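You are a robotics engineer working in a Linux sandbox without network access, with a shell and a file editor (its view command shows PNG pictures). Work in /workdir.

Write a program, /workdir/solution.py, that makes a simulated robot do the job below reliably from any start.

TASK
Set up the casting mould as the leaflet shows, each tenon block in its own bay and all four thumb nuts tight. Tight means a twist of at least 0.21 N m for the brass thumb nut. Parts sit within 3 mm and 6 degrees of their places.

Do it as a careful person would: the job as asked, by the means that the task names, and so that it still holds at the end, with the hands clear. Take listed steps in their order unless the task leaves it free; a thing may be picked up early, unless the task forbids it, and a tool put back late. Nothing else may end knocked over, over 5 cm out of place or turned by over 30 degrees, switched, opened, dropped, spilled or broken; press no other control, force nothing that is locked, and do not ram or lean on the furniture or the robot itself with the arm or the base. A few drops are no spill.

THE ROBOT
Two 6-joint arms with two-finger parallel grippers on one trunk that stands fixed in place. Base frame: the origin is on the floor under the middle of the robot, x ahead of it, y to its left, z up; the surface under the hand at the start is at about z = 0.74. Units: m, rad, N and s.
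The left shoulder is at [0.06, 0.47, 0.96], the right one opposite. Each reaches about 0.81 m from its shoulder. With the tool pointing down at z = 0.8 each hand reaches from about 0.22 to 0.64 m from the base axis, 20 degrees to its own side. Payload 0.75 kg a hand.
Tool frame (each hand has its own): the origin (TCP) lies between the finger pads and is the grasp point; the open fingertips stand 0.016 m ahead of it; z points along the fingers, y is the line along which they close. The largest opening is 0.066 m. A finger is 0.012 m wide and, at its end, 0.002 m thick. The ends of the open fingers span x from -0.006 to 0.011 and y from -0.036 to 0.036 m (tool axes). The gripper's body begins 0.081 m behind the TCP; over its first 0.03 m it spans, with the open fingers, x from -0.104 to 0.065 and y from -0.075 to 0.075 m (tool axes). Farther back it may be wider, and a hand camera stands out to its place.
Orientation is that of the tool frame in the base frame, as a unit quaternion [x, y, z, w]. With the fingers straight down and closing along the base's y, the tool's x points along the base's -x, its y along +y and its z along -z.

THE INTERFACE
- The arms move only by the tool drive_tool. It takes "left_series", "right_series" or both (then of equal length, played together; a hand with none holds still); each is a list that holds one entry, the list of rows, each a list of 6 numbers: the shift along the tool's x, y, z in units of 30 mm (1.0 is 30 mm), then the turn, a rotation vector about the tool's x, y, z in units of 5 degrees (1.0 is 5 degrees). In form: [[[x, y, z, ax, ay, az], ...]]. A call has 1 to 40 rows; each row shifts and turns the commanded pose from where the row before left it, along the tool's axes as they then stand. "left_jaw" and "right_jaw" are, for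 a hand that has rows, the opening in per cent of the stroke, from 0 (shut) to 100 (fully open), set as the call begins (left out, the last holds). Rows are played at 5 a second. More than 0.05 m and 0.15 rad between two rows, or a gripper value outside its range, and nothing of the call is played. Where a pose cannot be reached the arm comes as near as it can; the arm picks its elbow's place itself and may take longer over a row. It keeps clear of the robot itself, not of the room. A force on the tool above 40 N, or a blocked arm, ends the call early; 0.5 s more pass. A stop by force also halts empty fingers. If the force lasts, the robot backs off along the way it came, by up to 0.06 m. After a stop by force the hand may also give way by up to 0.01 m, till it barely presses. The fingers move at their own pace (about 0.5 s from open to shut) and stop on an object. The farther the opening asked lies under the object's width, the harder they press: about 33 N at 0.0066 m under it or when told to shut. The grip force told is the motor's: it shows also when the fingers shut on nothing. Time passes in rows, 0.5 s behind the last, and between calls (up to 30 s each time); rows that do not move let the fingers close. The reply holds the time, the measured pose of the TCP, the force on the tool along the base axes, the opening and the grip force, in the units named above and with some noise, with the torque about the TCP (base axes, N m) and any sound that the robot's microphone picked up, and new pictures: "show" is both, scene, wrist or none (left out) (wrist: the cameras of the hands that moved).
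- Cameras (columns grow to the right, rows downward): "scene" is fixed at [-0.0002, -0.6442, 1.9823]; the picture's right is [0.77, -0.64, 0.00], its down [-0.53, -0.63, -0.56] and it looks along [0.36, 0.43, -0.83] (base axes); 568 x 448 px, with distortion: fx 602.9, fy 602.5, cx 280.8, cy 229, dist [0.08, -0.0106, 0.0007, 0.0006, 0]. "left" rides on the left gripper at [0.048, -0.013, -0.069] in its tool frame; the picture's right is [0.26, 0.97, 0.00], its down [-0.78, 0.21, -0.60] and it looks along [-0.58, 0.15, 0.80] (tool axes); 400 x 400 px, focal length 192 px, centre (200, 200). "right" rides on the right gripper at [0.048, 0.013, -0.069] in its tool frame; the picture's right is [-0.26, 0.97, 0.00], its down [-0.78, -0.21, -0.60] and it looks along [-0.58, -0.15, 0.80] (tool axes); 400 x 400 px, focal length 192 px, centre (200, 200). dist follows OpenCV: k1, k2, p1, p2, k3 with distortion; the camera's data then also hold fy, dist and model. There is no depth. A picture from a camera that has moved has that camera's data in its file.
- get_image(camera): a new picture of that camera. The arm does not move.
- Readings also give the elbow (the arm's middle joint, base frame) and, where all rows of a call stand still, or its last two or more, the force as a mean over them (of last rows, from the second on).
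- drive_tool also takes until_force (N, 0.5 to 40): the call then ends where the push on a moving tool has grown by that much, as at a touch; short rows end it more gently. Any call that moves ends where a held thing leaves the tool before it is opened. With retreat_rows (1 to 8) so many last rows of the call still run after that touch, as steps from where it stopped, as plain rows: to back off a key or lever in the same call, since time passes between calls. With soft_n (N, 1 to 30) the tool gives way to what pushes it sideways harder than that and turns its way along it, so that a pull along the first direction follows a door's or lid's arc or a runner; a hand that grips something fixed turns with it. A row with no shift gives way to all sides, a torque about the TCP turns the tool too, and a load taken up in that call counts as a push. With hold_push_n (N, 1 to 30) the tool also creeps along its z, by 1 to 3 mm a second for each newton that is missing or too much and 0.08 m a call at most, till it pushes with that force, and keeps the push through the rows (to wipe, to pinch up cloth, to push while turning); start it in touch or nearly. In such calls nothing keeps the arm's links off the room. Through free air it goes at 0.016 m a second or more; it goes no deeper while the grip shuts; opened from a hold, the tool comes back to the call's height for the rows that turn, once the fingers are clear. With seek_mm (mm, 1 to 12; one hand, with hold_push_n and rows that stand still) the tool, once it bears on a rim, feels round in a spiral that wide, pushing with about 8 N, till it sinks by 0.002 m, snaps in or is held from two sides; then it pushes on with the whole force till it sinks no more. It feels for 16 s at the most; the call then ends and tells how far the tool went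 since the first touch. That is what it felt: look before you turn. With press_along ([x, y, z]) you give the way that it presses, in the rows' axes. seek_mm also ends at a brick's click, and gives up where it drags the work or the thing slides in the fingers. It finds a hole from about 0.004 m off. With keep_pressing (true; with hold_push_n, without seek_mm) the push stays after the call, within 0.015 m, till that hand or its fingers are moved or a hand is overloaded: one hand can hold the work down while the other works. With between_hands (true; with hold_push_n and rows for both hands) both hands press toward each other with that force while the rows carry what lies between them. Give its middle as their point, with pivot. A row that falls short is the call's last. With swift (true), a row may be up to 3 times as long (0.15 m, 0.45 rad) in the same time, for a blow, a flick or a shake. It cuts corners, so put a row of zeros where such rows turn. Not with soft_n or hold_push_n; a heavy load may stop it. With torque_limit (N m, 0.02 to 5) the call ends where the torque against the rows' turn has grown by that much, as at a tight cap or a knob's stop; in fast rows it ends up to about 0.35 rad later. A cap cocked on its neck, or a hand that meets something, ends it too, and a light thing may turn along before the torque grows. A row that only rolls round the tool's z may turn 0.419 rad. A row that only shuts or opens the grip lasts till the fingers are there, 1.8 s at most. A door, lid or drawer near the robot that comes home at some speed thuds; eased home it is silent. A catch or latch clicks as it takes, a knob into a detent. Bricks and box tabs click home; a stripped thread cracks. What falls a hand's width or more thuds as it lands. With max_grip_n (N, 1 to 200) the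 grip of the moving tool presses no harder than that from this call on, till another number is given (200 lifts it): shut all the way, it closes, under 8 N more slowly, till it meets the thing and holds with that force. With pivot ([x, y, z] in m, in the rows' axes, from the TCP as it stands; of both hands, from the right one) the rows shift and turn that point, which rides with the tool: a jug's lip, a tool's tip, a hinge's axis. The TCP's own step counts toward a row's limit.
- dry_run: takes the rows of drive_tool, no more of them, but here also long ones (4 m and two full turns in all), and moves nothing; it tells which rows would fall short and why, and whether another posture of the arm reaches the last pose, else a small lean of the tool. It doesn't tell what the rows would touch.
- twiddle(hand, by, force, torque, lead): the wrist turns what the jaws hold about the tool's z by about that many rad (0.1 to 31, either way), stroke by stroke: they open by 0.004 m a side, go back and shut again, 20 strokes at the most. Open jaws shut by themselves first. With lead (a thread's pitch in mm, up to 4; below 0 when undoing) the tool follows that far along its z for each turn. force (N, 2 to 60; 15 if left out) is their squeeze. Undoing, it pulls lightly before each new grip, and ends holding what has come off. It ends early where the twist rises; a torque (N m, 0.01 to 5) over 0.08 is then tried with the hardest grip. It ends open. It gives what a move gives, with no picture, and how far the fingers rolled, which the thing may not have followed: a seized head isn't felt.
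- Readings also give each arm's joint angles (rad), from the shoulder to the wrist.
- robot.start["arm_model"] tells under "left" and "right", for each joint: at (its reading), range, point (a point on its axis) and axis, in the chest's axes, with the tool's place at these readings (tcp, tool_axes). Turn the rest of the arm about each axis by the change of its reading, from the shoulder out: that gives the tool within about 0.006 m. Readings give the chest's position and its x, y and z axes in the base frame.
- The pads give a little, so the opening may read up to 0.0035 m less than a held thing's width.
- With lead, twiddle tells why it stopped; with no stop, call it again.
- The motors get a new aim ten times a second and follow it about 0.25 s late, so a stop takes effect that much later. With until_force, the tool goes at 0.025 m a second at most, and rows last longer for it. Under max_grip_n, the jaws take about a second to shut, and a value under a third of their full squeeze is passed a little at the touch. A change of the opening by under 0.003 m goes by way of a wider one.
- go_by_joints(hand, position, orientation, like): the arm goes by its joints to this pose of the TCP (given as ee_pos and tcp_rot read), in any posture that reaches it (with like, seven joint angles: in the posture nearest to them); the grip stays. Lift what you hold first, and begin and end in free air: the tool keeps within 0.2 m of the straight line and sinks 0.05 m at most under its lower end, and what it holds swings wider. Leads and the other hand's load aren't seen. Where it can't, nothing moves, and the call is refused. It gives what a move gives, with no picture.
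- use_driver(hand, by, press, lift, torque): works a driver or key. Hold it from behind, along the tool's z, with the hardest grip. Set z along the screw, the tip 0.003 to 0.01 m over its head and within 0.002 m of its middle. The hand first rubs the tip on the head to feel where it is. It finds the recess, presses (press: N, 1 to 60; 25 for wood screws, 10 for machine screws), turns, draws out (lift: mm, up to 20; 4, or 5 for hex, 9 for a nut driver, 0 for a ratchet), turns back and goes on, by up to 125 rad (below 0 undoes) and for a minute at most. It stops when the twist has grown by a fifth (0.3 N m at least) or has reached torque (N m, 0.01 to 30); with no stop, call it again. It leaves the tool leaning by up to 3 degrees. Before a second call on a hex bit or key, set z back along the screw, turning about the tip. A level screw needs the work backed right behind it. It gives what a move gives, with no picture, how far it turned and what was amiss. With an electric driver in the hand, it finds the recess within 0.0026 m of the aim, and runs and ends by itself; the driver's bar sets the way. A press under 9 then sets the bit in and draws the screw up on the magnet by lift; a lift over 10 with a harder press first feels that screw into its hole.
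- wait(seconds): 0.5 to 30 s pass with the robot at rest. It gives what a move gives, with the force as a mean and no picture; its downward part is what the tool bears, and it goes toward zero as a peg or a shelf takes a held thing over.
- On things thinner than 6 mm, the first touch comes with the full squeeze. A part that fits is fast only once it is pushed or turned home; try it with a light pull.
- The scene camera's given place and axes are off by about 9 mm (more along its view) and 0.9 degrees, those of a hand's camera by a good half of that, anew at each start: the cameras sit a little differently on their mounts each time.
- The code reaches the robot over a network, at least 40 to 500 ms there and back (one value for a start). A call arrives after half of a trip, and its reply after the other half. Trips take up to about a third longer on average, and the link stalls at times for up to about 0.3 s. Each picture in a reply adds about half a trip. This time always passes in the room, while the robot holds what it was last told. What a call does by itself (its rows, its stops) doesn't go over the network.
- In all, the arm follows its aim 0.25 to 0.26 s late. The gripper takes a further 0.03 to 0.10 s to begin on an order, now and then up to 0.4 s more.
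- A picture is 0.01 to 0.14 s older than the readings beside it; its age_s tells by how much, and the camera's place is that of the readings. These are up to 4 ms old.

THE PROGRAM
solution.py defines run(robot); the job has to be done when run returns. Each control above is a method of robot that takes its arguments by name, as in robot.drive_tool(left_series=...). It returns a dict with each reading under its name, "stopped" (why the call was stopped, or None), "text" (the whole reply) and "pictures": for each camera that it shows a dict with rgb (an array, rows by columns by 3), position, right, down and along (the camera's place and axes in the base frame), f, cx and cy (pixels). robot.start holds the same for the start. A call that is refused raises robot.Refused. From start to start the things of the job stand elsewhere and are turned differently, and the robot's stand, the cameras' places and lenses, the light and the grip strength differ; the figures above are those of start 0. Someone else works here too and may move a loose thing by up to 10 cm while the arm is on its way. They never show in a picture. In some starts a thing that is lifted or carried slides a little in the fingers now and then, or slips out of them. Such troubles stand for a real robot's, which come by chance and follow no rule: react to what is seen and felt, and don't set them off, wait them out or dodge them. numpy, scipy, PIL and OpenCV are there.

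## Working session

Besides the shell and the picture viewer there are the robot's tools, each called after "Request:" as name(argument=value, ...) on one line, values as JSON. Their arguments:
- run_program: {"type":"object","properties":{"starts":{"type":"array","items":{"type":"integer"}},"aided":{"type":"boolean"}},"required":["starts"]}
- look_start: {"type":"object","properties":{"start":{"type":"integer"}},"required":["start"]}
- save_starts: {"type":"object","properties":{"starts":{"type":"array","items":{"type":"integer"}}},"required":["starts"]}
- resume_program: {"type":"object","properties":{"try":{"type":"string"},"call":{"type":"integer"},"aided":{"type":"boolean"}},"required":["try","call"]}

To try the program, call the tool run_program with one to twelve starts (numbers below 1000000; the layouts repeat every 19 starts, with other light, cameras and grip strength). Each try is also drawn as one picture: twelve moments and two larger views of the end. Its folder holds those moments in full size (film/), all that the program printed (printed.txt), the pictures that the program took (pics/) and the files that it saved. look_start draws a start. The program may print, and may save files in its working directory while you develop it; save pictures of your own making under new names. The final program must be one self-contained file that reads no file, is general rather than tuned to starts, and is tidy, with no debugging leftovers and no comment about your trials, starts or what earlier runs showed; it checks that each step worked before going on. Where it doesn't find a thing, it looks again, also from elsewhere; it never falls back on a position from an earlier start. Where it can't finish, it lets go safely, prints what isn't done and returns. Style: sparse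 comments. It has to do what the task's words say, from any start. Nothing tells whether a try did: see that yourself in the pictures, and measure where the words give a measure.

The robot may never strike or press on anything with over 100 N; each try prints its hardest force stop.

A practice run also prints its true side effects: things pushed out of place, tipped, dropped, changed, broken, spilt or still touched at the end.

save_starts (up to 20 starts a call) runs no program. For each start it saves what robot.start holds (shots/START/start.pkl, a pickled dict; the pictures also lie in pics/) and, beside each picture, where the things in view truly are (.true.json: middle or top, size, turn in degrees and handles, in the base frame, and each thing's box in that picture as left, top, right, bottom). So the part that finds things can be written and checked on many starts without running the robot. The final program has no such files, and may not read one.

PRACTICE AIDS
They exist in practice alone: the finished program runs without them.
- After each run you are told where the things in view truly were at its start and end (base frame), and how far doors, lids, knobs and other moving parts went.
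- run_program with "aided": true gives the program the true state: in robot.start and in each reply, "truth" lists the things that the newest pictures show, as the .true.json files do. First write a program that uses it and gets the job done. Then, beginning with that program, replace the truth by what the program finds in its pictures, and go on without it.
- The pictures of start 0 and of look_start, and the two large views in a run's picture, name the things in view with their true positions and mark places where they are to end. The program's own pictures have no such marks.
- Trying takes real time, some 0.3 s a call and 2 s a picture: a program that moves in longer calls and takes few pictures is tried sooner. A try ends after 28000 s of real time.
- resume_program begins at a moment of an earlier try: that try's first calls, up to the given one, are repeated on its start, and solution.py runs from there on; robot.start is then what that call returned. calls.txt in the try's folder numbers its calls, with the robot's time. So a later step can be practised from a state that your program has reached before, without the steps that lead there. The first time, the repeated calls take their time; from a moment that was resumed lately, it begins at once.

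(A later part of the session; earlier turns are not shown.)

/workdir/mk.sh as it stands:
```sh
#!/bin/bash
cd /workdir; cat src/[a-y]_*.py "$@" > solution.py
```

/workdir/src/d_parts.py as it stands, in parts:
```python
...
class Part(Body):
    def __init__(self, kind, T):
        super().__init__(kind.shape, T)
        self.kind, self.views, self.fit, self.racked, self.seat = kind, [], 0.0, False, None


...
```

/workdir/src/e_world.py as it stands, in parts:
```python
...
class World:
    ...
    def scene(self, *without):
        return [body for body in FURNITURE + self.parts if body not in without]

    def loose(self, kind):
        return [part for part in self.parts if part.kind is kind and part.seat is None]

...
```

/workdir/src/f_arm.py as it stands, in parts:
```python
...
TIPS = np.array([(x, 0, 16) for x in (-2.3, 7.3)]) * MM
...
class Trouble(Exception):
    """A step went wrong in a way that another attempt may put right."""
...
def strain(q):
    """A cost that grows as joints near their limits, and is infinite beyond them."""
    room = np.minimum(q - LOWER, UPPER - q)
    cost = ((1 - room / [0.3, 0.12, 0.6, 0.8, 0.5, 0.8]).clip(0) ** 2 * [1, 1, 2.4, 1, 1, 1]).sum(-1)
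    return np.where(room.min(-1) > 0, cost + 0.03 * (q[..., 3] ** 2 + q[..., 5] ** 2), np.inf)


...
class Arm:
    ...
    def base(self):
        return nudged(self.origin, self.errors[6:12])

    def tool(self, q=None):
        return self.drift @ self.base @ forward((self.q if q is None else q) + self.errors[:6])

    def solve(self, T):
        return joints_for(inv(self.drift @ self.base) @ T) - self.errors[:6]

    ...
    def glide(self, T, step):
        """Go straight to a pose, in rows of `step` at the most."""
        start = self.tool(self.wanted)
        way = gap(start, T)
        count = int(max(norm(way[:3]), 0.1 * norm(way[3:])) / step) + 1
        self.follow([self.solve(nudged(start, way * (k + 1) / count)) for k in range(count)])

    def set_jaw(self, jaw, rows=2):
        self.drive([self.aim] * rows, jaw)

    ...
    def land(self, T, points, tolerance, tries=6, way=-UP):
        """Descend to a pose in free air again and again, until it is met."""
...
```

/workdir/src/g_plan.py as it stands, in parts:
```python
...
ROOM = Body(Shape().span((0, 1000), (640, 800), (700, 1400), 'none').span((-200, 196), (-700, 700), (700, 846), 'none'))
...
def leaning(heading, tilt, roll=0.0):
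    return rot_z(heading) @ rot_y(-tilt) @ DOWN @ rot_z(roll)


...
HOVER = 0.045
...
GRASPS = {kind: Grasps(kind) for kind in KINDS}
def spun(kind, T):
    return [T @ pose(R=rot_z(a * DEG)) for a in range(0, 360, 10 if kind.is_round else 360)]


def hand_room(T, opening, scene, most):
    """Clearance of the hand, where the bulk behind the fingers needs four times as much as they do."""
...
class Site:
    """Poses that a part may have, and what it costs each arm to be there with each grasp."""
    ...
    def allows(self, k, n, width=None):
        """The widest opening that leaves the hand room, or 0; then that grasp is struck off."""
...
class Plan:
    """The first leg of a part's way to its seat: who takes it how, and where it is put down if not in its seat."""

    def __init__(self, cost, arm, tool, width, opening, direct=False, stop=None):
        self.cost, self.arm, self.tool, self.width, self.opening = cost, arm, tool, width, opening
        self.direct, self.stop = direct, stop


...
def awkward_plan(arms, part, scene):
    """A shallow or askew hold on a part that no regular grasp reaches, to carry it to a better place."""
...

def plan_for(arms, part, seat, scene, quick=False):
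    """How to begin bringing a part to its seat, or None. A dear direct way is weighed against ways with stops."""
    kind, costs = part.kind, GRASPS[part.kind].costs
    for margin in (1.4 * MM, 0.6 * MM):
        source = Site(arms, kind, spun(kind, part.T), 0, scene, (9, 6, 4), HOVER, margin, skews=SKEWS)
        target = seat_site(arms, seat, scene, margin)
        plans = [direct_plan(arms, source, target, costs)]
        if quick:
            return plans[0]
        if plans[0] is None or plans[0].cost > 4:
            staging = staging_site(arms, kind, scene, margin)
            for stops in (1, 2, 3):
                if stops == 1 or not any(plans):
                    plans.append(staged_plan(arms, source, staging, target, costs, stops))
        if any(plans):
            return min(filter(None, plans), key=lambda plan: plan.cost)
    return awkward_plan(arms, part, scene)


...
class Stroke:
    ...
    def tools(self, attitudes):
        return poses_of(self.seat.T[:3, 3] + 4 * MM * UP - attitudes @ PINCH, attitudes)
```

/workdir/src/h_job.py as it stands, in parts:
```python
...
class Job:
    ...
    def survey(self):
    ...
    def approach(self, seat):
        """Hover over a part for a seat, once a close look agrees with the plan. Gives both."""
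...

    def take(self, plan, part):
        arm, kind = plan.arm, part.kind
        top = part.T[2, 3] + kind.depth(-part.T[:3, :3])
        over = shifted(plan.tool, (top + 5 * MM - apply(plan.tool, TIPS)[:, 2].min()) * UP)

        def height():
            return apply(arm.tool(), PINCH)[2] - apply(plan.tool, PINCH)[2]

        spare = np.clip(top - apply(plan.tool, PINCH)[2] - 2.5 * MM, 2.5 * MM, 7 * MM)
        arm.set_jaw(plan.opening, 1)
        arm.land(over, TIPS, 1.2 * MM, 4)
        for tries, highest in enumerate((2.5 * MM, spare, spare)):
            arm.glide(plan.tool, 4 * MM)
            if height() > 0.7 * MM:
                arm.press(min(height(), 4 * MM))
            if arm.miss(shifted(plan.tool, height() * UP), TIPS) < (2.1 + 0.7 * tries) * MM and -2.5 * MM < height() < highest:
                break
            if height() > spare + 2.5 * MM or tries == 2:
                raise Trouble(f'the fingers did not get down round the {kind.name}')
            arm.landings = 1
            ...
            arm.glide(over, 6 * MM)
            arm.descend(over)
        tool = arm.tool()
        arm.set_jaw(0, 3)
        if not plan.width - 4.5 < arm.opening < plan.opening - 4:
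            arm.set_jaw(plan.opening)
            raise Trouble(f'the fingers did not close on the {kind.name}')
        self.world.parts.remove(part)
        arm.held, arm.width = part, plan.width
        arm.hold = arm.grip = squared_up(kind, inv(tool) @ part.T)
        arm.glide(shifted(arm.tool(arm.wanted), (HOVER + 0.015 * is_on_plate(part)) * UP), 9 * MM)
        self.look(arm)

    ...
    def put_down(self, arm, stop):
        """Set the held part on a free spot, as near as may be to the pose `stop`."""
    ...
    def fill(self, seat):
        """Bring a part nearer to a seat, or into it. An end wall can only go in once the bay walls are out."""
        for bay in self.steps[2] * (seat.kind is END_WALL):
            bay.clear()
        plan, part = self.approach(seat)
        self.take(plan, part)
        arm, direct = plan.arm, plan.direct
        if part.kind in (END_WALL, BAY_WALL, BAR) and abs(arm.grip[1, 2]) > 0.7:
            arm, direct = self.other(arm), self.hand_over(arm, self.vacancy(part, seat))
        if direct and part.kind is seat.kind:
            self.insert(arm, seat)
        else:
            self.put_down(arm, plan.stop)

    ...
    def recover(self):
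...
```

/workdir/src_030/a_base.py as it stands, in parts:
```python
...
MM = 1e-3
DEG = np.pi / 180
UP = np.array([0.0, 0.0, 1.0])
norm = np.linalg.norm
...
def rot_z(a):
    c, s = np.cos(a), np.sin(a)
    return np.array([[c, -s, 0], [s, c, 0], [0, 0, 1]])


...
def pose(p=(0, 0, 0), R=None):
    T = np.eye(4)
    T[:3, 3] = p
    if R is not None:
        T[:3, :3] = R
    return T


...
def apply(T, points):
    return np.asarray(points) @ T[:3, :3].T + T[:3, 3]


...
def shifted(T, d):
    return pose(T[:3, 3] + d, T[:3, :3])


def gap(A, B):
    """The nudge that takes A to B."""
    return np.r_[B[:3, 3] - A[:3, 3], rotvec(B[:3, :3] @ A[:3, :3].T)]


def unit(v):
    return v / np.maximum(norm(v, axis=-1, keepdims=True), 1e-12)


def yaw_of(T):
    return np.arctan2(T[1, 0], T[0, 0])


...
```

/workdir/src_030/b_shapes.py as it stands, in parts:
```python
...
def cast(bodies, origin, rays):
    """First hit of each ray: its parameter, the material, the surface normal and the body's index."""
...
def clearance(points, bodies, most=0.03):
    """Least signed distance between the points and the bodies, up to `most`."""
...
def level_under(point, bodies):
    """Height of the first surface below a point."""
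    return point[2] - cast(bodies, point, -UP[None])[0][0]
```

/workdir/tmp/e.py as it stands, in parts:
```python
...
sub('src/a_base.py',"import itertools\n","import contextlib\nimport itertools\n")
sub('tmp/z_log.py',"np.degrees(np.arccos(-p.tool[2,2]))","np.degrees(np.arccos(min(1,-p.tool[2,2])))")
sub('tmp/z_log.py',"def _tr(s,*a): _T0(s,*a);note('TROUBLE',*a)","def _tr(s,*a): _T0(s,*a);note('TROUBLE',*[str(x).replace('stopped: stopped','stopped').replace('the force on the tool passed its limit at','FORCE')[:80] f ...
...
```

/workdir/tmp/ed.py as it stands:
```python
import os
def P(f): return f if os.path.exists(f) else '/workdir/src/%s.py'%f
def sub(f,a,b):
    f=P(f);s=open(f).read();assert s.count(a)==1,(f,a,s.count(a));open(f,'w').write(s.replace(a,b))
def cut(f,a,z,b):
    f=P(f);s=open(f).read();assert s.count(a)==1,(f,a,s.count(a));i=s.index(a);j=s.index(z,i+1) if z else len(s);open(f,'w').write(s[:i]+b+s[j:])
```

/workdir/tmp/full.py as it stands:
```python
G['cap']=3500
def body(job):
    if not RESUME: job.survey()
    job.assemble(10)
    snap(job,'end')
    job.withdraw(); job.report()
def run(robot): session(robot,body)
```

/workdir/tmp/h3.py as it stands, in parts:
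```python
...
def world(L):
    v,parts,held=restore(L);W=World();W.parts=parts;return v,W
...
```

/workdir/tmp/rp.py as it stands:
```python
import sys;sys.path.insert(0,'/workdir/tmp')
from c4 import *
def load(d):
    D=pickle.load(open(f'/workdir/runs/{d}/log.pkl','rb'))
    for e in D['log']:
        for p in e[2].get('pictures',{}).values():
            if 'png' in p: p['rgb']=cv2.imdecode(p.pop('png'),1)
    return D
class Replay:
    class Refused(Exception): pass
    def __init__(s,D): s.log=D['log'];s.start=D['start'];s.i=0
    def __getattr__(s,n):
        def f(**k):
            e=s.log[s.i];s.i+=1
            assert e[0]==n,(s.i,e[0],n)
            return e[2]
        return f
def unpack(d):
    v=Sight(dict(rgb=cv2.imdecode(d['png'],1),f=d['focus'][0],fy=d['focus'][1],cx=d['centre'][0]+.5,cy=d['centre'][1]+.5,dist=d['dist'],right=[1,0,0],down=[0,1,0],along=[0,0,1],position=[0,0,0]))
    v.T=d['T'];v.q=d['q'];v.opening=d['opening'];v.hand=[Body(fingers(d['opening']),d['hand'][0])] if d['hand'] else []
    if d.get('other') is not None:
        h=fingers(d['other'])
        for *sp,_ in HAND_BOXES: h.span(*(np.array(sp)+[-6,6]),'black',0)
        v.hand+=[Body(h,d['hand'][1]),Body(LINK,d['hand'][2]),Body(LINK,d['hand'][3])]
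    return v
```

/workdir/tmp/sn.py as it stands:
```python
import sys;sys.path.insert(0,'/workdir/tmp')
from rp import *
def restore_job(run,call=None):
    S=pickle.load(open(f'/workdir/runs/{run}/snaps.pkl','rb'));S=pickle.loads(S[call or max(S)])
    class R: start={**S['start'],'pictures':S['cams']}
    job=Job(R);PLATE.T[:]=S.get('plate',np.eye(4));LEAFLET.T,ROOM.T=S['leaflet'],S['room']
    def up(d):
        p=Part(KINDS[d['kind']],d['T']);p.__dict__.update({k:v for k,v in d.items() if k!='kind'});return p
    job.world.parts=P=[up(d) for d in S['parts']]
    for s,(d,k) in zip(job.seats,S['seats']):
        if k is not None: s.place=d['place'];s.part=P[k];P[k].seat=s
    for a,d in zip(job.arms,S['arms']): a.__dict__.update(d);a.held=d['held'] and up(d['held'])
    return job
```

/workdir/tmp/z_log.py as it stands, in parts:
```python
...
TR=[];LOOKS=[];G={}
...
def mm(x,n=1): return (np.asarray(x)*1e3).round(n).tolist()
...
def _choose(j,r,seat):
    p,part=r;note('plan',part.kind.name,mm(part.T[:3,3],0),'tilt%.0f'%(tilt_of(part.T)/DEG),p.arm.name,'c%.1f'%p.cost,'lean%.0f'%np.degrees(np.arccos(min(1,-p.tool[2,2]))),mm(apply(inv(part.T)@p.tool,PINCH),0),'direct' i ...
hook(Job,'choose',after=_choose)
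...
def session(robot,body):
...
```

```bash
cd /workdir/tmp && cat > e1.py <<'E'
from ed import *
sub('g_plan','''    """The first leg of a part's way to its seat: who takes it how, and where it is put down if not in its seat."""

    def __init__(self, cost, arm, tool, width, opening, direct=False, stop=None):
        self.cost, self.arm, self.tool, self.width, self.opening = cost, arm, tool, width, opening
        self.direct, self.stop = direct, stop
''','''    """The first leg of a part's way: who takes it how, and whether to its seat or a stop. Or it is only shoved."""

    def __init__(self, cost, arm, tool, width, opening, direct=False, stop=None, shove=None):
        self.cost, self.arm, self.tool, self.width, self.opening = cost, arm, tool, width, opening
        self.direct, self.stop, self.shove = direct, stop, shove
''')
sub('g_plan','def plan_for(arms','''def shove_goal(arms, part, way, scene):
    """The shortest slide in one direction that leaves a part easy to grasp, and its cost; or None."""
    kind, level, outline = part.kind, level_under(part.T[:3, 3], scene), apply(part.T, part.kind.rim)
    outline[:, 2] = outline[:, 2].clip(level + 5 * MM)
    room = clearance(outline, scene + [ROOM], 2 * MM) - MM
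    for length in np.arange(0.01, 0.105, 0.01):
        T = shifted(part.T, length * way)
        if clearance(outline + length * way, scene + [ROOM], 2 * MM) < room or abs(level_under(T[:3, 3], scene) - level) > 2 * MM:
            break
        if round(length * 100) % 3 == 0:
            site = Site(arms, kind, spun(kind, shifted(T, -0.012 * way))[::2], 0, scene, (9, 6), HOVER, 1.4 * MM)
            costs = site.cost + GRASPS[kind].costs
            for _, k, n in np.argwhere(costs < 1.6)[np.argsort(costs[costs < 1.6])[:150]]:
                if site.allows(k, n):
                    return length * way, costs[:, k, n].min() + 20 * length
    return None


def rakes(part, way):
    """Tool poses that set a fingertip behind a part, each after its cost and with the jaw's opening."""
    across, heading, top = np.cross(UP, way), np.arctan2(way[1], way[0]), apply(part.T, part.kind.rim)[:, 2].max()
    breadth = np.abs(part.kind.rim @ part.T[:3, :3].T @ across).max()
    for share, depth in itertools.product((0, -0.25, 0.25, -0.5, 0.5), (3, 4.5, 7)):
        eye = np.r_[part.T[:2, 3], top - depth * MM / 2] + share * breadth * across - 0.2 * way
        (distance,), _, (normal,), _ = cast([part], eye, way[None])
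        if normal @ way > -0.75:
            continue
        for side, tilt, opening, behind in itertools.product((-1, 1), range(-55, 56, 10), (66, 0), (1, 2, 4, 7)):
            R = leaning(heading + side * np.pi / 2, tilt * DEG)
            corner = min(TIPS @ R.T, key=lambda tip: tip[2]) - opening / 2 * MM * way
            T = pose(eye + (distance - behind * MM) * way - depth * MM / 2 * UP - corner, R)
            yield 3 * share ** 2 + 6 / depth + 1 / behind + 4 * (1 + normal @ way) + (tilt * DEG) ** 2 + 0.5 * (not opening), T, opening


def shove_plan(arms, part, scene):
    """A stroke of one fingertip that slides a part out of a tight spot, or None."""
    best = (np.inf, None)
    for heading in np.arange(0, 360, 15) * DEG:
        way = rot_z(heading + yaw_of(part.T) * (not part.kind.is_round))[:, 0]
        options = list(rakes(part, way))
        goal = options and shove_goal(arms, part, way, scene)
        if not goal:
            continue
        (shift, onward), (costs, tools, openings) = goal, map(np.array, zip(*options))
        stations = (0 * way, 0.5 * shift, shift, HOVER * UP)
        for arm in arms:
            total = costs + onward + np.max([strain(arm.solve(tools + pose(step) - np.eye(4))) for step in stations], 0)
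            for k in np.argsort(total)[:400]:
                if total[k] >= best[0]:
                    break
                if hand_room(tools[k], openings[k], scene + [ROOM, part], MM) > 0.5 * MM and all(
                        hand_room(shifted(tools[k], step), openings[k], scene + [ROOM], MM) > 0.5 * MM for step in stations[1:]):
                    best = (total[k], Plan(18 - part.misses, arm, tools[k], 0, openings[k], shove=shift))
    return best[1]


def plan_for(arms''')
sub('g_plan','''    kind, costs = part.kind, GRASPS[part.kind].costs
    for margin in''','''    kind, costs = part.kind, GRASPS[part.kind].costs
    shove = part.misses > 1 and shove_plan(arms, part, scene)
    if shove:
        return shove
    for margin in''')
sub('g_plan','''    return awkward_plan(arms, part, scene)
''','''    plans = filter(None, [awkward_plan(arms, part, scene), shove_plan(arms, part, scene)])
    return min(plans, key=lambda plan: plan.cost, default=None)
''')
sub('d_parts','''self.kind, self.views, self.fit, self.racked, self.seat = kind, [], 0.0, False, None''','''self.kind, self.views, self.fit, self.racked, self.seat, self.misses = kind, [], 0.0, False, None, 0''')
sub('h_job','''    def take(self, plan, part):
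        arm, kind = plan.arm, part.kind
        top = part.T[2, 3] + kind.depth(-part.T[:3, :3])
        over = shifted(plan.tool, (top + 5 * MM - apply(plan.tool, TIPS)[:, 2].min()) * UP)

''','''    def poise(self, plan, part):
        """Bring the fingertips to just above a part. Gives the height of its top and the tool's pose."""
        top = part.T[2, 3] + part.kind.depth(-part.T[:3, :3])
        over = shifted(plan.tool, (top + 5 * MM - apply(plan.tool, TIPS)[:, 2].min()) * UP)
        plan.arm.set_jaw(plan.opening, 1)
        plan.arm.land(over, TIPS, 1.2 * MM, 4)
        return top, over

    def shove(self, plan, part):
        """Slide a part along. The fingertip begins slowly and bearing down, so as to drop into a narrow gap."""
        arm, way = plan.arm, unit(plan.shove)
        self.poise(plan, part)
        for along, lower, step in ((-1, 0, 4), (-1, 5, 2.5), (6, 5, 1), (10, 2, 2)):
            arm.glide(shifted(plan.tool, (along * way - lower * UP) * MM), step * MM)
        part.T, part.views, part.misses = shifted(part.T, plan.shove), [], 0
        arm.glide(shifted(plan.tool, plan.shove + 3 * MM * way - 2 * MM * UP), 4 * MM)
        arm.glide(shifted(plan.tool, plan.shove + HOVER * UP), 7 * MM)

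    def take(self, plan, part):
        arm, kind = plan.arm, part.kind
        part.misses += 1
        top, over = self.poise(plan, part)

''')
sub('h_job','''        arm.set_jaw(plan.opening, 1)
        arm.land(over, TIPS, 1.2 * MM, 4)
        for tries''','''        for tries''')
sub('h_job',"arm.held, arm.width = part, plan.width\n","arm.held, arm.width, part.misses = part, plan.width, 0\n")
sub('h_job','''        self.take(plan, part)
        arm, direct''','''        if plan.shove is not None:
            self.shove(plan, part)
            return
        self.take(plan, part)
        arm, direct''')
sub('z_log.py',"'direct' if p.direct else 'stop')","'direct' if p.direct else 'stop' if p.shove is None else 'SHOVE%s o%d'%(mm(p.shove,0),p.opening))")
E
python3 e1.py; cd ..; ./mk.sh tmp/z_log.py tmp/full.py; cat > tmp/shv.py <<'E'
from sn import *
import time
for r,call,name,xy in [('030_start40',367,'clamp bar',(67,-399)),('030_start40',449,'clamp bar',(78,-391)),('030_start35',355,'clamp bar',(-142,-127)),('030_start34',751,'thumb nut',(184,-277)),('030_start42',1039,'thumb nut',(188,-285)),('030_start40',29,'blue',(207,-295)),('030_start36',29,'blue',(195,-299)),('030_start43',193,'end wall',(178,64)),('030_start38',155,'end wall',(196,324))][int(sys.argv[1])::2]:
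    job=restore_job(r,call);p=min((p for p in job.world.parts if p.kind.name.startswith(name)),key=lambda p:norm(p.T[:2,3]*1e3-xy));t=time.time()
    pl=shove_plan(job.arms,p,job.world.scene(p))
    print(r,name,np.rint(p.T[:3,3]*1e3),'yaw%.0f'%(yaw_of(p.T)/DEG),'%.0fs'%(time.time()-t),pl and (pl.arm.name,np.rint(pl.shove*1e3),pl.opening,'lean%.0f'%np.degrees(np.arccos(-pl.tool[2,2])),((apply(pl.tool,TIPS)-pl.opening/2e3*unit(pl.shove)-p.T[:3,3])*1e3).round(1).tolist()),flush=True)
E
export OPENBLAS_NUM_THREADS=1; cd tmp; python3 shv.py 0 & python3 shv.py 1; wait
```

```text
030_start40 clamp bar [  82. -391.   -7.] yaw-0 1s None
030_start40 clamp bar [  67. -399.   -6.] yaw-2 2s ('right', array([ -1., -30.,   0.]), np.int64(66), 'lean5', [[0.4, 14.0, 1.5], [-9.2, 14.3, 2.4]])
030_start34 thumb nut [ 184. -277.   -4.] yaw-49 2s None
030_start40 blue [ 207. -295.    4.] yaw69 1s None
030_start35 clamp bar [-142. -127.   -6.] yaw90 3s ('left', array([-30.,  -0.,   0.]), np.int64(66), 'lean15', [[13.8, 18.3, 5.7], [13.8, 27.6, 3.2]])
030_start43 end wall [178.  64.  11.] yaw-93 1s None
030_start42 thumb nut [ 188. -285.   -4.] yaw-171 2s None
030_start36 blue [ 195. -299.    4.] yaw-17 1s ('right', array([ -3., -90.,   0.]), np.int64(66), 'lean45', [[7.4, 22.7, 15.8], [0.6, 22.9, 9.0]])
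030_start38 end wall [196. 324.  11.] yaw83 1s None
```

```bash
cd /workdir/tmp && cat > shv2.py <<'E'
from sn import *
for r,call,name,xy in [('030_start40',449,'clamp bar',(78,-391)),('030_start34',751,'thumb nut',(184,-277)),('030_start42',1039,'thumb nut',(188,-285)),('030_start40',29,'blue',(207,-295))][int(sys.argv[1])::2]:
    job=restore_job(r,call);p=min((p for p in job.world.parts if p.kind.name.startswith(name)),key=lambda p:norm(p.T[:2,3]*1e3-xy));scene=job.world.scene(p);out=[r+name+str(np.rint(job.arms[1].base[:3,3]*1e3))]
    for h in range(0,360,15):
        way=rot_z(h*DEG+yaw_of(p.T)*(not p.kind.is_round))[:,0];O=list(rakes(p,way))
        if not O: continue
        g=shove_goal(job.arms,p,way,scene);c,T,o=map(np.array,zip(*O));best=-9;n=0
        for arm in job.arms:
            ok=np.flatnonzero(np.isfinite(strain(arm.solve(T))));n+=len(ok)
            best=max([best]+[hand_room(T[k],o[k],scene+[ROOM,p],2*MM)*1e3 for k in ok[:600]])
        if n: out.append('%.0f:%s n%d r%.1f'%(np.degrees(np.arctan2(way[1],way[0])),g and '%.0f'%(norm(g[0])*1e3),n,best))
    print(' | '.join(out))
E
export OPENBLAS_NUM_THREADS=1; python3 shv2.py 0 > h0.txt & python3 shv2.py 1 > h1.txt; wait; cat h0.txt h1.txt
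```

```text
030_start40clamp bar[-440. -598.  210.] | 60:None n1087 r2.0 | 75:None n1080 r2.0 | 90:None n1178 r2.0 | 105:None n571 r2.0 | 120:None n772 r2.0 | 165:None n86 r-2.0 | -120:30 n1214 r-2.6 | -105:30 n1211 r-2.6 | -90:30 n1186 r-2.6 | -75:30 n504 r-2.6 | -60:30 n685 r-2.6
030_start42thumb nut[-491. -492.  210.] | 75:None n222 r-2.6 | 90:None n537 r2.0 | 105:None n183 r1.2 | 120:None n553 r1.5 | 135:None n290 r1.0 | -105:None n215 r-3.7 | -90:None n531 r2.0 | -75:None n199 r-2.6 | -60:None n560 r-3.3 | -45:None n310 r-3.7
030_start34thumb nut[-441. -592.  210.] | 75:None n168 r-3.9 | 90:None n552 r2.0 | 105:None n665 r2.0 | 120:None n299 r2.0 | 135:None n638 r2.0 | 150:None n314 r1.0 | -105:None n127 r-3.7 | -90:None n537 r2.0 | -75:90 n670 r-1.0 | -60:None n298 r-3.2 | -45:None n647 r-3.7 | -30:None n349 r-4.0
030_start40blue[-439. -596.  208.] | 69:None n12 r1.6 | 84:None n340 r2.0 | 99:None n397 r2.0 | 129:None n427 r2.0 | 144:None n332 r2.0 | 159:None n4 r-0.1 | -96:None n156 r2.0 | -81:None n276 r2.0 | -51:None n499 r2.0 | -36:None n394 r2.0 | -21:None n29 r2.0
```

```bash
cd /workdir/tmp && cat > e1.py <<'E'
from ed import *
cut('g_plan','def rakes(','def shove_plan(','''def rakes(part, way):
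    """Tool poses that set a fingertip behind a part, each after its cost and with the jaw's opening."""
    across, heading, rim = np.cross(UP, way), np.arctan2(way[1], way[0]), apply(part.T, part.kind.rim)
    for share in (0, -0.25, 0.25, -0.5, 0.5):
        eye = part.T[:3, 3] + share * np.ptp(rim @ across) / 2 * across - 0.2 * way
        (distance,), _, (normal,), _ = cast([part], eye, way[None])
        if normal @ way > -0.75:
            continue
        edge = eye + distance * way
        edge[2] = rim[norm((rim - edge)[:, :2], axis=1) < 0.025, 2].max()
        for side, tilt, opening in itertools.product((-1, 1), np.arange(-55, 56, 10) * DEG, (66, 0)):
            R = leaning(heading + side * np.pi / 2, tilt)
            corner = min(TIPS @ R.T, key=lambda tip: tip[2]) - opening / 2 * MM * way
            cost = 3 * share ** 2 + 4 * (1 + normal @ way) + tilt ** 2 + 0.5 * (not opening)
            for depth, behind in itertools.product((3, 4.5, 7), (1, 2, 4, 7)):
                yield cost + 6 / depth + 1 / behind, pose(edge - (behind * way + depth * UP) * MM - corner, R), opening


''')
sub('g_plan','np.arange(0.01, 0.105, 0.01)','np.arange(1, 16) * 0.01')
E
python3 e1.py; cd ..; ./mk.sh tmp/z_log.py tmp/full.py;export OPENBLAS_NUM_THREADS=1; cd tmp; python3 shv.py 0 & python3 shv.py 1; wait
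```

```text
030_start40 clamp bar [  82. -391.   -7.] yaw-0 2s ('right', array([90., -0.,  0.]), np.int64(0), 'lean5', [[-117.0, 0.1, -2.4], [-117.0, -9.5, -1.6]])
030_start40 clamp bar [  67. -399.   -6.] yaw-2 2s ('right', array([ -1., -30.,   0.]), np.int64(66), 'lean5', [[0.4, 14.0, 1.5], [-9.2, 14.3, 2.3]])
030_start34 thumb nut [ 184. -277.   -4.] yaw-49 1s ('right', array([  -0., -150.,    0.]), np.int64(66), 'lean35', [[3.7, 18.5, 3.5], [11.6, 18.5, 9.0]])
030_start40 blue [ 207. -295.    4.] yaw69 0s ('right', array([  18., -119.,    0.]), np.int64(66), 'lean45', [[1.8, 32.9, 15.8], [-4.9, 31.9, 9.0]])
030_start43 end wall [178.  64.  11.] yaw-93 0s None
030_start35 clamp bar [-142. -127.   -6.] yaw90 3s ('left', array([-30.,  -0.,   0.]), np.int64(66), 'lean15', [[13.8, 18.3, 5.6], [13.8, 27.6, 3.1]])
030_start42 thumb nut [ 188. -285.   -4.] yaw-171 1s None
030_start36 blue [ 195. -299.    4.] yaw-17 0s ('right', array([ -3., -90.,   0.]), np.int64(66), 'lean45', [[7.4, 22.7, 15.8], [0.6, 22.9, 9.0]])
030_start38 end wall [196. 324.  11.] yaw83 0s None
```

```bash
cd /workdir/tmp && python3 - <<'E'
from ed import *
sub('g_plan','np.argwhere(costs < 1.6)[np.argsort(costs[costs < 1.6])[:150]]','np.argwhere(costs < 2.4)[np.argsort(costs[costs < 2.4])[:150]]')
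E
cat > x_sh.py <<'E'
G['cap']=600
import builtins;print0=builtins.print
def body(job):
    job.survey()
    for kind,xy in ((BAR,(67,-399)),(BAR,(-142,-127)),(NUT,(186,-280)),(BLOCKS[2],(200,-297))):
        xy=np.array(xy)*MM;P=[p for p in job.world.loose(kind) if norm(p.T[:2,3]-xy)<.02]
        if not P: continue
        if kind is not BAR: P[0].misses=2
        seat=[s for s in job.seats if s.kind is kind][-1];G['xy']=xy
        def choose(seat):
            if not job.world.loose(kind): raise Trouble('none')
            part=min(job.world.loose(kind),key=lambda p:norm(p.T[:2,3]-G['xy']));plan=plan_for(job.arms,part,seat,job.world.scene(part))
            if not plan: raise Trouble('no plan')
            G['xy']=part.T[:2,3]+(0 if plan.shove is None else plan.shove[:2]);_choose(job,(plan,part),seat);return plan,part
        job.choose=choose
        for k in range(5):
            try:
                plan,part=job.approach(seat)
                if plan.shove is not None:
                    job.shove(plan,part)
                else:
                    job.take(plan,part);job.put_down(plan.arm,None);break
            except Trouble: job.recover()
    print0('\n'.join(l.split(' ',1)[1][:120] for l in TR if any(w in l for w in ('plan','TROUBLE','confirm','taken'))))
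def run(robot): session(robot,body)
E
cd ..; ./mk.sh tmp/z_log.py tmp/x_sh.py
```

```text
(no output)
```

Request:
run_program(starts=[34,35,40,42])

```text
start 34: the program ran to its end; ended at 126 s after 63 calls; force stops 0; side effects: none; picture: runs/035_start34/film.png
truly, at the start (base frame, m): red tenon block middle [0.331, -0.261, 0.756], turned 15.0 degrees; green tenon block middle [0.59, -0.303, 0.756], turned -156.0 degrees; blue tenon block middle [0.446, -0.28, 0.762], turned 124.0 degrees; yellow end wall middle [0.581, 0.377, 0.775], turned -90.0 degrees; yellow end wall middle [0.628, 0.377, 0.775], turned -90.0 degrees; white bay wall middle [0.397, 0.377, 0.773], turned -90.0 degrees; white bay wall middle [0.442, 0.377, 0.773], turned -90.0 degrees; white bay wall middle [0.487, 0.377, 0.773], turned -90.0 degrees; white bay wall middle [0.532, 0.377, 0.773], turned -90.0 degrees; aluminium clamp bar middle [0.51, -0.027, 0.768], turned -90.0 degrees; aluminium clamp bar middle [0.51, -0.083, 0.768], turned -90.0 degrees; thick red washer middle [0.584, -0.253, 0.756], turned -2.0 degrees; thick red washer middle [0.627, -0.185, 0.756], turned 145.0 degrees; thick red washer middle [0.446, -0.19, 0.756], turned 170.0 degrees; thick red washer middle [0.409, -0.149, 0.756], turned -40.0 degrees; brass thumb nut middle [0.68, -0.155, 0.748], turned -165.0 degrees
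truly, at the end (base frame, m): red tenon block middle [0.331, -0.261, 0.756], turned 15.0 degrees; green tenon block middle [0.59, -0.303, 0.756], turned -156.0 degrees; blue tenon block middle [0.446, -0.281, 0.762], turned 124.0 degrees; yellow end wall middle [0.581, 0.377, 0.775], turned -90.0 degrees; yellow end wall middle [0.628, 0.377, 0.775], turned -90.0 degrees; white bay wall middle [0.397, 0.377, 0.773], turned -90.0 degrees; white bay wall middle [0.442, 0.377, 0.773], turned -90.0 degrees; white bay wall middle [0.487, 0.377, 0.773], turned -90.0 degrees; white bay wall middle [0.532, 0.377, 0.773], turned -90.0 degrees; aluminium clamp bar middle [0.51, -0.027, 0.768], turned -90.0 degrees; aluminium clamp bar middle [0.51, -0.083, 0.768], turned -90.0 degrees; thick red washer middle [0.584, -0.253, 0.756], turned -2.0 degrees; thick red washer middle [0.627, -0.185, 0.756], turned 145.0 degrees; thick red washer middle [0.446, -0.19, 0.756], turned 170.0 degrees; thick red washer middle [0.409, -0.149, 0.756], turned -40.0 degrees; brass thumb nut middle [0.68, -0.155, 0.748], turned -165.0 degrees
t45 plan thumb nut [182.0, -276.0, -1.0] tilt39 right c16.0 lean35 [13.0, 0.0, 19.0] SHOVE[-0.0, -150.0, 0.0] o66
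t60  confirm True fit0.65 [1.9, -0.7, -3.1][-28.7, 26.4, 0.0]
t60 plan thumb nut [184.0, -277.0, -4.0] tilt0 right c16.0 lean35 [14.0, -7.0, 11.0] SHOVE[-0.0, -120.0, 0.0] o66
t69  confirm True fit0.49 [1.2, -0.8, -0.6][0.0, 0.0, -0.0]
t89 plan thumb nut [185.0, -398.0, -5.0] tilt0 right c0.8 lean35 [-0.0, 0.0, 2.0] direct
t95  confirm False fit0.49 [0.0, 0.0, 0.0][0.0, 0.0, 0.0]
t95 plan thumb nut [-179.0, -304.0, -4.0] tilt0 right c0.6 lean30 [-0.0, 0.0, 2.0] direct
t100  confirm True fit0.68 [0.0, 0.5, -0.4][0.0, 0.1, -0.0]
t112  taken [-0.1, 0.6, -1.4][-19.9, -0.1, -34.7]
seated 0 stages [0, 0, 0, 0] troubles 0 cpu 17

start 35: the program ran to its end; ended at 135 s after 61 calls; force stops 0; side effects: none; picture: runs/035_start35/film.png
truly, at the start (base frame, m): red tenon block middle [0.35, -0.256, 0.763], turned 141.0 degrees; green tenon block middle [0.525, -0.394, 0.756], turned -29.0 degrees; blue tenon block middle [0.335, -0.376, 0.756], turned 88.0 degrees; yellow end wall middle [0.581, 0.277, 0.775], turned -90.0 degrees; yellow end wall middle [0.628, 0.277, 0.775], turned -90.0 degrees; white bay wall middle [0.397, 0.277, 0.773], turned -90.0 degrees; white bay wall middle [0.442, 0.277, 0.773], turned -90.0 degrees; white bay wall middle [0.487, 0.277, 0.773], turned -90.0 degrees; white bay wall middle [0.532, 0.277, 0.773], turned -90.0 degrees; aluminium clamp bar middle [0.353, -0.105, 0.746], turned 0.0 degrees; aluminium clamp bar middle [0.51, -0.183, 0.768], turned -90.0 degrees; thick red washer middle [0.704, -0.314, 0.744], turned -84.0 degrees; thick red washer middle [0.422, -0.413, 0.744], turned 53.0 degrees; thick red washer middle [0.28, -0.046, 0.744], turned 24.0 degrees; thick red washer middle [0.481,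 -0.341, 0.756], turned 171.0 degrees; brass thumb nut middle [0.627, -0.241, 0.76], turned -134.0 degrees
truly, at the end (base frame, m): red tenon block middle [0.35, -0.256, 0.763], turned 141.0 degrees; green tenon block middle [0.525, -0.394, 0.756], turned -29.0 degrees; blue tenon block middle [0.335, -0.376, 0.756], turned 88.0 degrees; yellow end wall middle [0.581, 0.277, 0.775], turned -90.0 degrees; yellow end wall middle [0.628, 0.277, 0.775], turned -90.0 degrees; white bay wall middle [0.397, 0.277, 0.773], turned -90.0 degrees; white bay wall middle [0.442, 0.277, 0.773], turned -90.0 degrees; white bay wall middle [0.487, 0.277, 0.773], turned -90.0 degrees; white bay wall middle [0.532, 0.277, 0.773], turned -90.0 degrees; aluminium clamp bar middle [0.275, -0.26, 0.746], turned -30.0 degrees; aluminium clamp bar middle [0.51, -0.183, 0.768], turned -90.0 degrees; thick red washer middle [0.704, -0.314, 0.744], turned -84.0 degrees; thick red washer middle [0.422, -0.413, 0.744], turned 53.0 degrees; thick red washer middle [0.28, -0.046, 0.744], turned 24.0 degrees; thick red washer middle [0.481, -0.341, 0.756], turned 171.0 degrees; brass thumb nut middle [0.627, -0.241, 0.76], turned -134.0 degrees
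t51 plan clamp bar [-142.0, -127.0, -6.0] tilt0 left c18.0 lean15 [24.0, 19.0, 8.0] SHOVE[-30.0, -0.0, 0.0] o66
t76  confirm True fit0.71 [0.4, 0.1, 0.0][-0.2, -0.0, -0.2]
t98 plan clamp bar [-172.0, -127.0, -6.0] tilt0 right c0.9 lean30 [-15.0, -0.0, 1.0] direct
t109  confirm True fit0.66 [5.0, -3.3, 1.0][0.1, 0.1, 12.1]
t109 plan clamp bar [-167.0, -131.0, -5.0] tilt0 right c0.7 lean30 [0.0, 0.0, 1.0] direct
t112  confirm True fit0.67 [0.2, 0.5, -0.5][0.1, -0.1, 0.1]
t121  taken [0.1, 0.7, 1.4][-0.1, -0.4, 0.2]
seated 0 stages [0, 0, 0, 0] troubles 0 cpu 23

start 40: the program ran to its end; ended at 198 s after 100 calls; force stops 0; side effects: none; picture: runs/035_start40/film.png
truly, at the start (base frame, m): red tenon block middle [0.401, -0.195, 0.768], turned 93.0 degrees; green tenon block middle [0.46, -0.172, 0.768], turned -60.0 degrees; blue tenon block middle [0.701, -0.173, 0.756], turned -110.0 degrees; yellow end wall middle [0.581, 0.377, 0.775], turned -90.0 degrees; yellow end wall middle [0.629, 0.462, 0.775], turned -91.0 degrees; white bay wall middle [0.397, 0.377, 0.773], turned -90.0 degrees; white bay wall middle [0.442, 0.377, 0.773], turned -90.0 degrees; white bay wall middle [0.487, 0.377, 0.773], turned -90.0 degrees; white bay wall middle [0.532, 0.377, 0.773], turned -90.0 degrees; aluminium clamp bar middle [0.51, -0.027, 0.768], turned -90.0 degrees; aluminium clamp bar middle [0.562, -0.277, 0.746], turned 88.0 degrees; thick red washer middle [0.327, -0.14, 0.744], turned 8.0 degrees; thick red washer middle [0.539, -0.065, 0.756], turned -102.0 degrees; thick red washer middle [0.417, -0.097, 0.756], turned -11.0 degrees; thick red washer middle [0.564, -0.188, 0.756], turned -40.0 degrees; brass thumb nut middle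 [0.359, -0.024, 0.751], turned 128.0 degrees
truly, at the end (base frame, m): red tenon block middle [0.401, -0.195, 0.768], turned 93.0 degrees; green tenon block middle [0.46, -0.172, 0.768], turned -60.0 degrees; blue tenon block middle [0.271, -0.167, 0.756], turned 30.0 degrees; yellow end wall middle [0.581, 0.377, 0.775], turned -90.0 degrees; yellow end wall middle [0.629, 0.462, 0.775], turned -91.0 degrees; white bay wall middle [0.397, 0.377, 0.773], turned -90.0 degrees; white bay wall middle [0.442, 0.377, 0.773], turned -90.0 degrees; white bay wall middle [0.487, 0.377, 0.773], turned -90.0 degrees; white bay wall middle [0.532, 0.377, 0.773], turned -90.0 degrees; aluminium clamp bar middle [0.51, -0.027, 0.768], turned -90.0 degrees; aluminium clamp bar middle [0.31, 0.004, 0.746], turned -180.0 degrees; thick red washer middle [0.327, -0.14, 0.744], turned 8.0 degrees; thick red washer middle [0.539, -0.065, 0.756], turned -102.0 degrees; thick red washer middle [0.417, -0.097, 0.756], turned -11.0 degrees; thick red washer middle [0.564, -0.188, 0.756], turned -40.0 degrees; brass thumb nut middle [0.359, -0.024, 0.751], turned 128.0 degrees
t43 plan clamp bar [67.0, -399.0, -6.0] tilt0 right c18.0 lean5 [-4.0, -19.0, 6.0] SHOVE[-1.0, -30.0, 0.0] o66
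t66  confirm True fit0.60 [-0.2, 1.3, -0.1][0.0, 0.1, 0.3]
t84 plan clamp bar [66.0, -427.0, -6.0] tilt0 right c2.2 lean0 [0.0, 0.0, 0.0] stop
t87  confirm True fit0.73 [0.5, -0.3, -0.2][-0.1, -0.1, 4.6]
t99  taken [-1.1, 1.0, 1.6][0.1, -0.8, 0.1]
t115 plan blue tenon block [206.0, -295.0, 4.0] tilt0 right c16.0 lean55 [3.0, 0.0, 15.0] SHOVE[-9.0, -90.0, 0.0] o66
t120  confirm True fit0.34 [5.1, -0.1, 0.2][0.0, 0.0, 0.3]
t142 plan blue tenon block [203.0, -385.0, 4.0] tilt0 right c5.2 lean40 [-0.0, -7.0, 0.0] stop
t151  confirm True fit0.53 [-2.4, 6.8, -0.4][-0.0, 0.1, 15.7]
t151 plan blue tenon block [200.0, -378.0, 4.0] tilt0 right c4.9 lean30 [-0.0, -7.0, 0.0] stop
t159  confirm True fit0.48 [-0.0, -0.1, -0.0][0.0, 0.1, 0.1]
t182  taken [1.9, 0.8, -1.6][-0.4, 0.7, 0.3]
seated 0 stages [0, 0, 0, 0] troubles 0 cpu 29

start 42: the program ran to its end; ended at 236 s after 118 calls; force stops 0; side effects: none; picture: runs/035_start42/film.png
truly, at the start (base frame, m): red tenon block middle [0.35, -0.262, 0.756], turned 158.0 degrees; green tenon block middle [0.425, -0.238, 0.768], turned -82.0 degrees; blue tenon block middle [0.561, -0.252, 0.768], turned -113.0 degrees; yellow end wall middle [0.631, 0.277, 0.775], turned -90.0 degrees; yellow end wall middle [0.678, 0.277, 0.775], turned -90.0 degrees; white bay wall middle [0.447, 0.277, 0.773], turned -90.0 degrees; white bay wall middle [0.492, 0.277, 0.773], turned -90.0 degrees; white bay wall middle [0.537, 0.277, 0.773], turned -90.0 degrees; white bay wall middle [0.582, 0.277, 0.773], turned -90.0 degrees; aluminium clamp bar middle [0.56, -0.127, 0.768], turned -90.0 degrees; aluminium clamp bar middle [0.665, -0.415, 0.746], turned -85.0 degrees; thick red washer middle [0.411, -0.355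, 0.75], turned -130.0 degrees; thick red washer middle [0.326, -0.162, 0.744], turned 98.0 degrees; thick red washer middle [0.534, -0.173, 0.756], turned -130.0 degrees; thick red washer middle [0.337, 0.018, 0.744], turned 109.0 degrees; brass thumb nut middle [0.734, -0.262, 0.748], turned -41.0 degrees
truly, at the end (base frame, m): red tenon block middle [0.35, -0.262, 0.756], turned 158.0 degrees; green tenon block middle [0.425, -0.238, 0.768], turned -82.0 degrees; blue tenon block middle [0.561, -0.252, 0.768], turned -113.0 degrees; yellow end wall middle [0.631, 0.277, 0.775], turned -90.0 degrees; yellow end wall middle [0.678, 0.277, 0.775], turned -90.0 degrees; white bay wall middle [0.447, 0.277, 0.773], turned -90.0 degrees; white bay wall middle [0.492, 0.277, 0.773], turned -90.0 degrees; white bay wall middle [0.537, 0.277, 0.773], turned -90.0 degrees; white bay wall middle [0.582, 0.277, 0.773], turned -90.0 degrees; aluminium clamp bar middle [0.56, -0.127, 0.768], turned -90.0 degrees; aluminium clamp bar middle [0.665, -0.415, 0.746], turned -85.0 degrees; thick red washer middle [0.41, -0.355, 0.75], turned -129.0 degrees; thick red washer middle [0.326, -0.162, 0.744], turned 98.0 degrees; thick red washer middle [0.534, -0.173, 0.756], turned -130.0 degrees; thick red washer middle [0.337, 0.018, 0.744], turned 109.0 degrees; brass thumb nut middle [0.725, -0.239, 0.748], turned -88.0 degrees
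t44 plan thumb nut [188.0, -285.0, -4.0] tilt0 right c19.7 lean37 [-3.0, -1.0, 8.0] stop
t63  confirm True fit0.59 [-0.2, 0.5, -0.2][0.0, 0.0, -0.0]
t82 TROUBLE the fingers did not get down round the thumb nut
t97 plan thumb nut [188.0, -284.0, -4.0] tilt0 right c20.4 lean43 [-4.0, -1.0, 3.0] stop
t108  confirm True fit0.59 [0.0, 0.1, -0.2][0.0, 0.0, -0.0]
t118 TROUBLE the fingers did not get down round the thumb nut
t129 plan thumb nut [188.0, -284.0, -4.0] tilt0 right c20.4 lean46 [-5.0, -1.0, 3.0] stop
t141  confirm True fit0.59 [0.0, -0.0, -0.1][0.0, 0.0, -0.0]
t149 TROUBLE the fingers did not get down round the thumb nut
t158 plan thumb nut [188.0, -284.0, -5.0] tilt0 right c18.7 lean36 [-3.0, -1.0, 10.0] stop
t171  confirm True fit0.45 [1.4, -2.9, 0.4][-0.0, -0.0, 0.0]
t191 TROUBLE the fingers did not get down round the thumb nut
t202 plan thumb nut [189.0, -287.0, -4.0] tilt0 right c17.9 lean36 [-4.0, -2.0, 10.0] stop
t214  confirm True fit0.45 [0.1, 0.0, -0.1][-0.0, 0.0, 0.0]
t225 TROUBLE the fingers did not close on the thumb nut
seated 0 stages [0, 0, 0, 0] troubles 5 cpu 50
```

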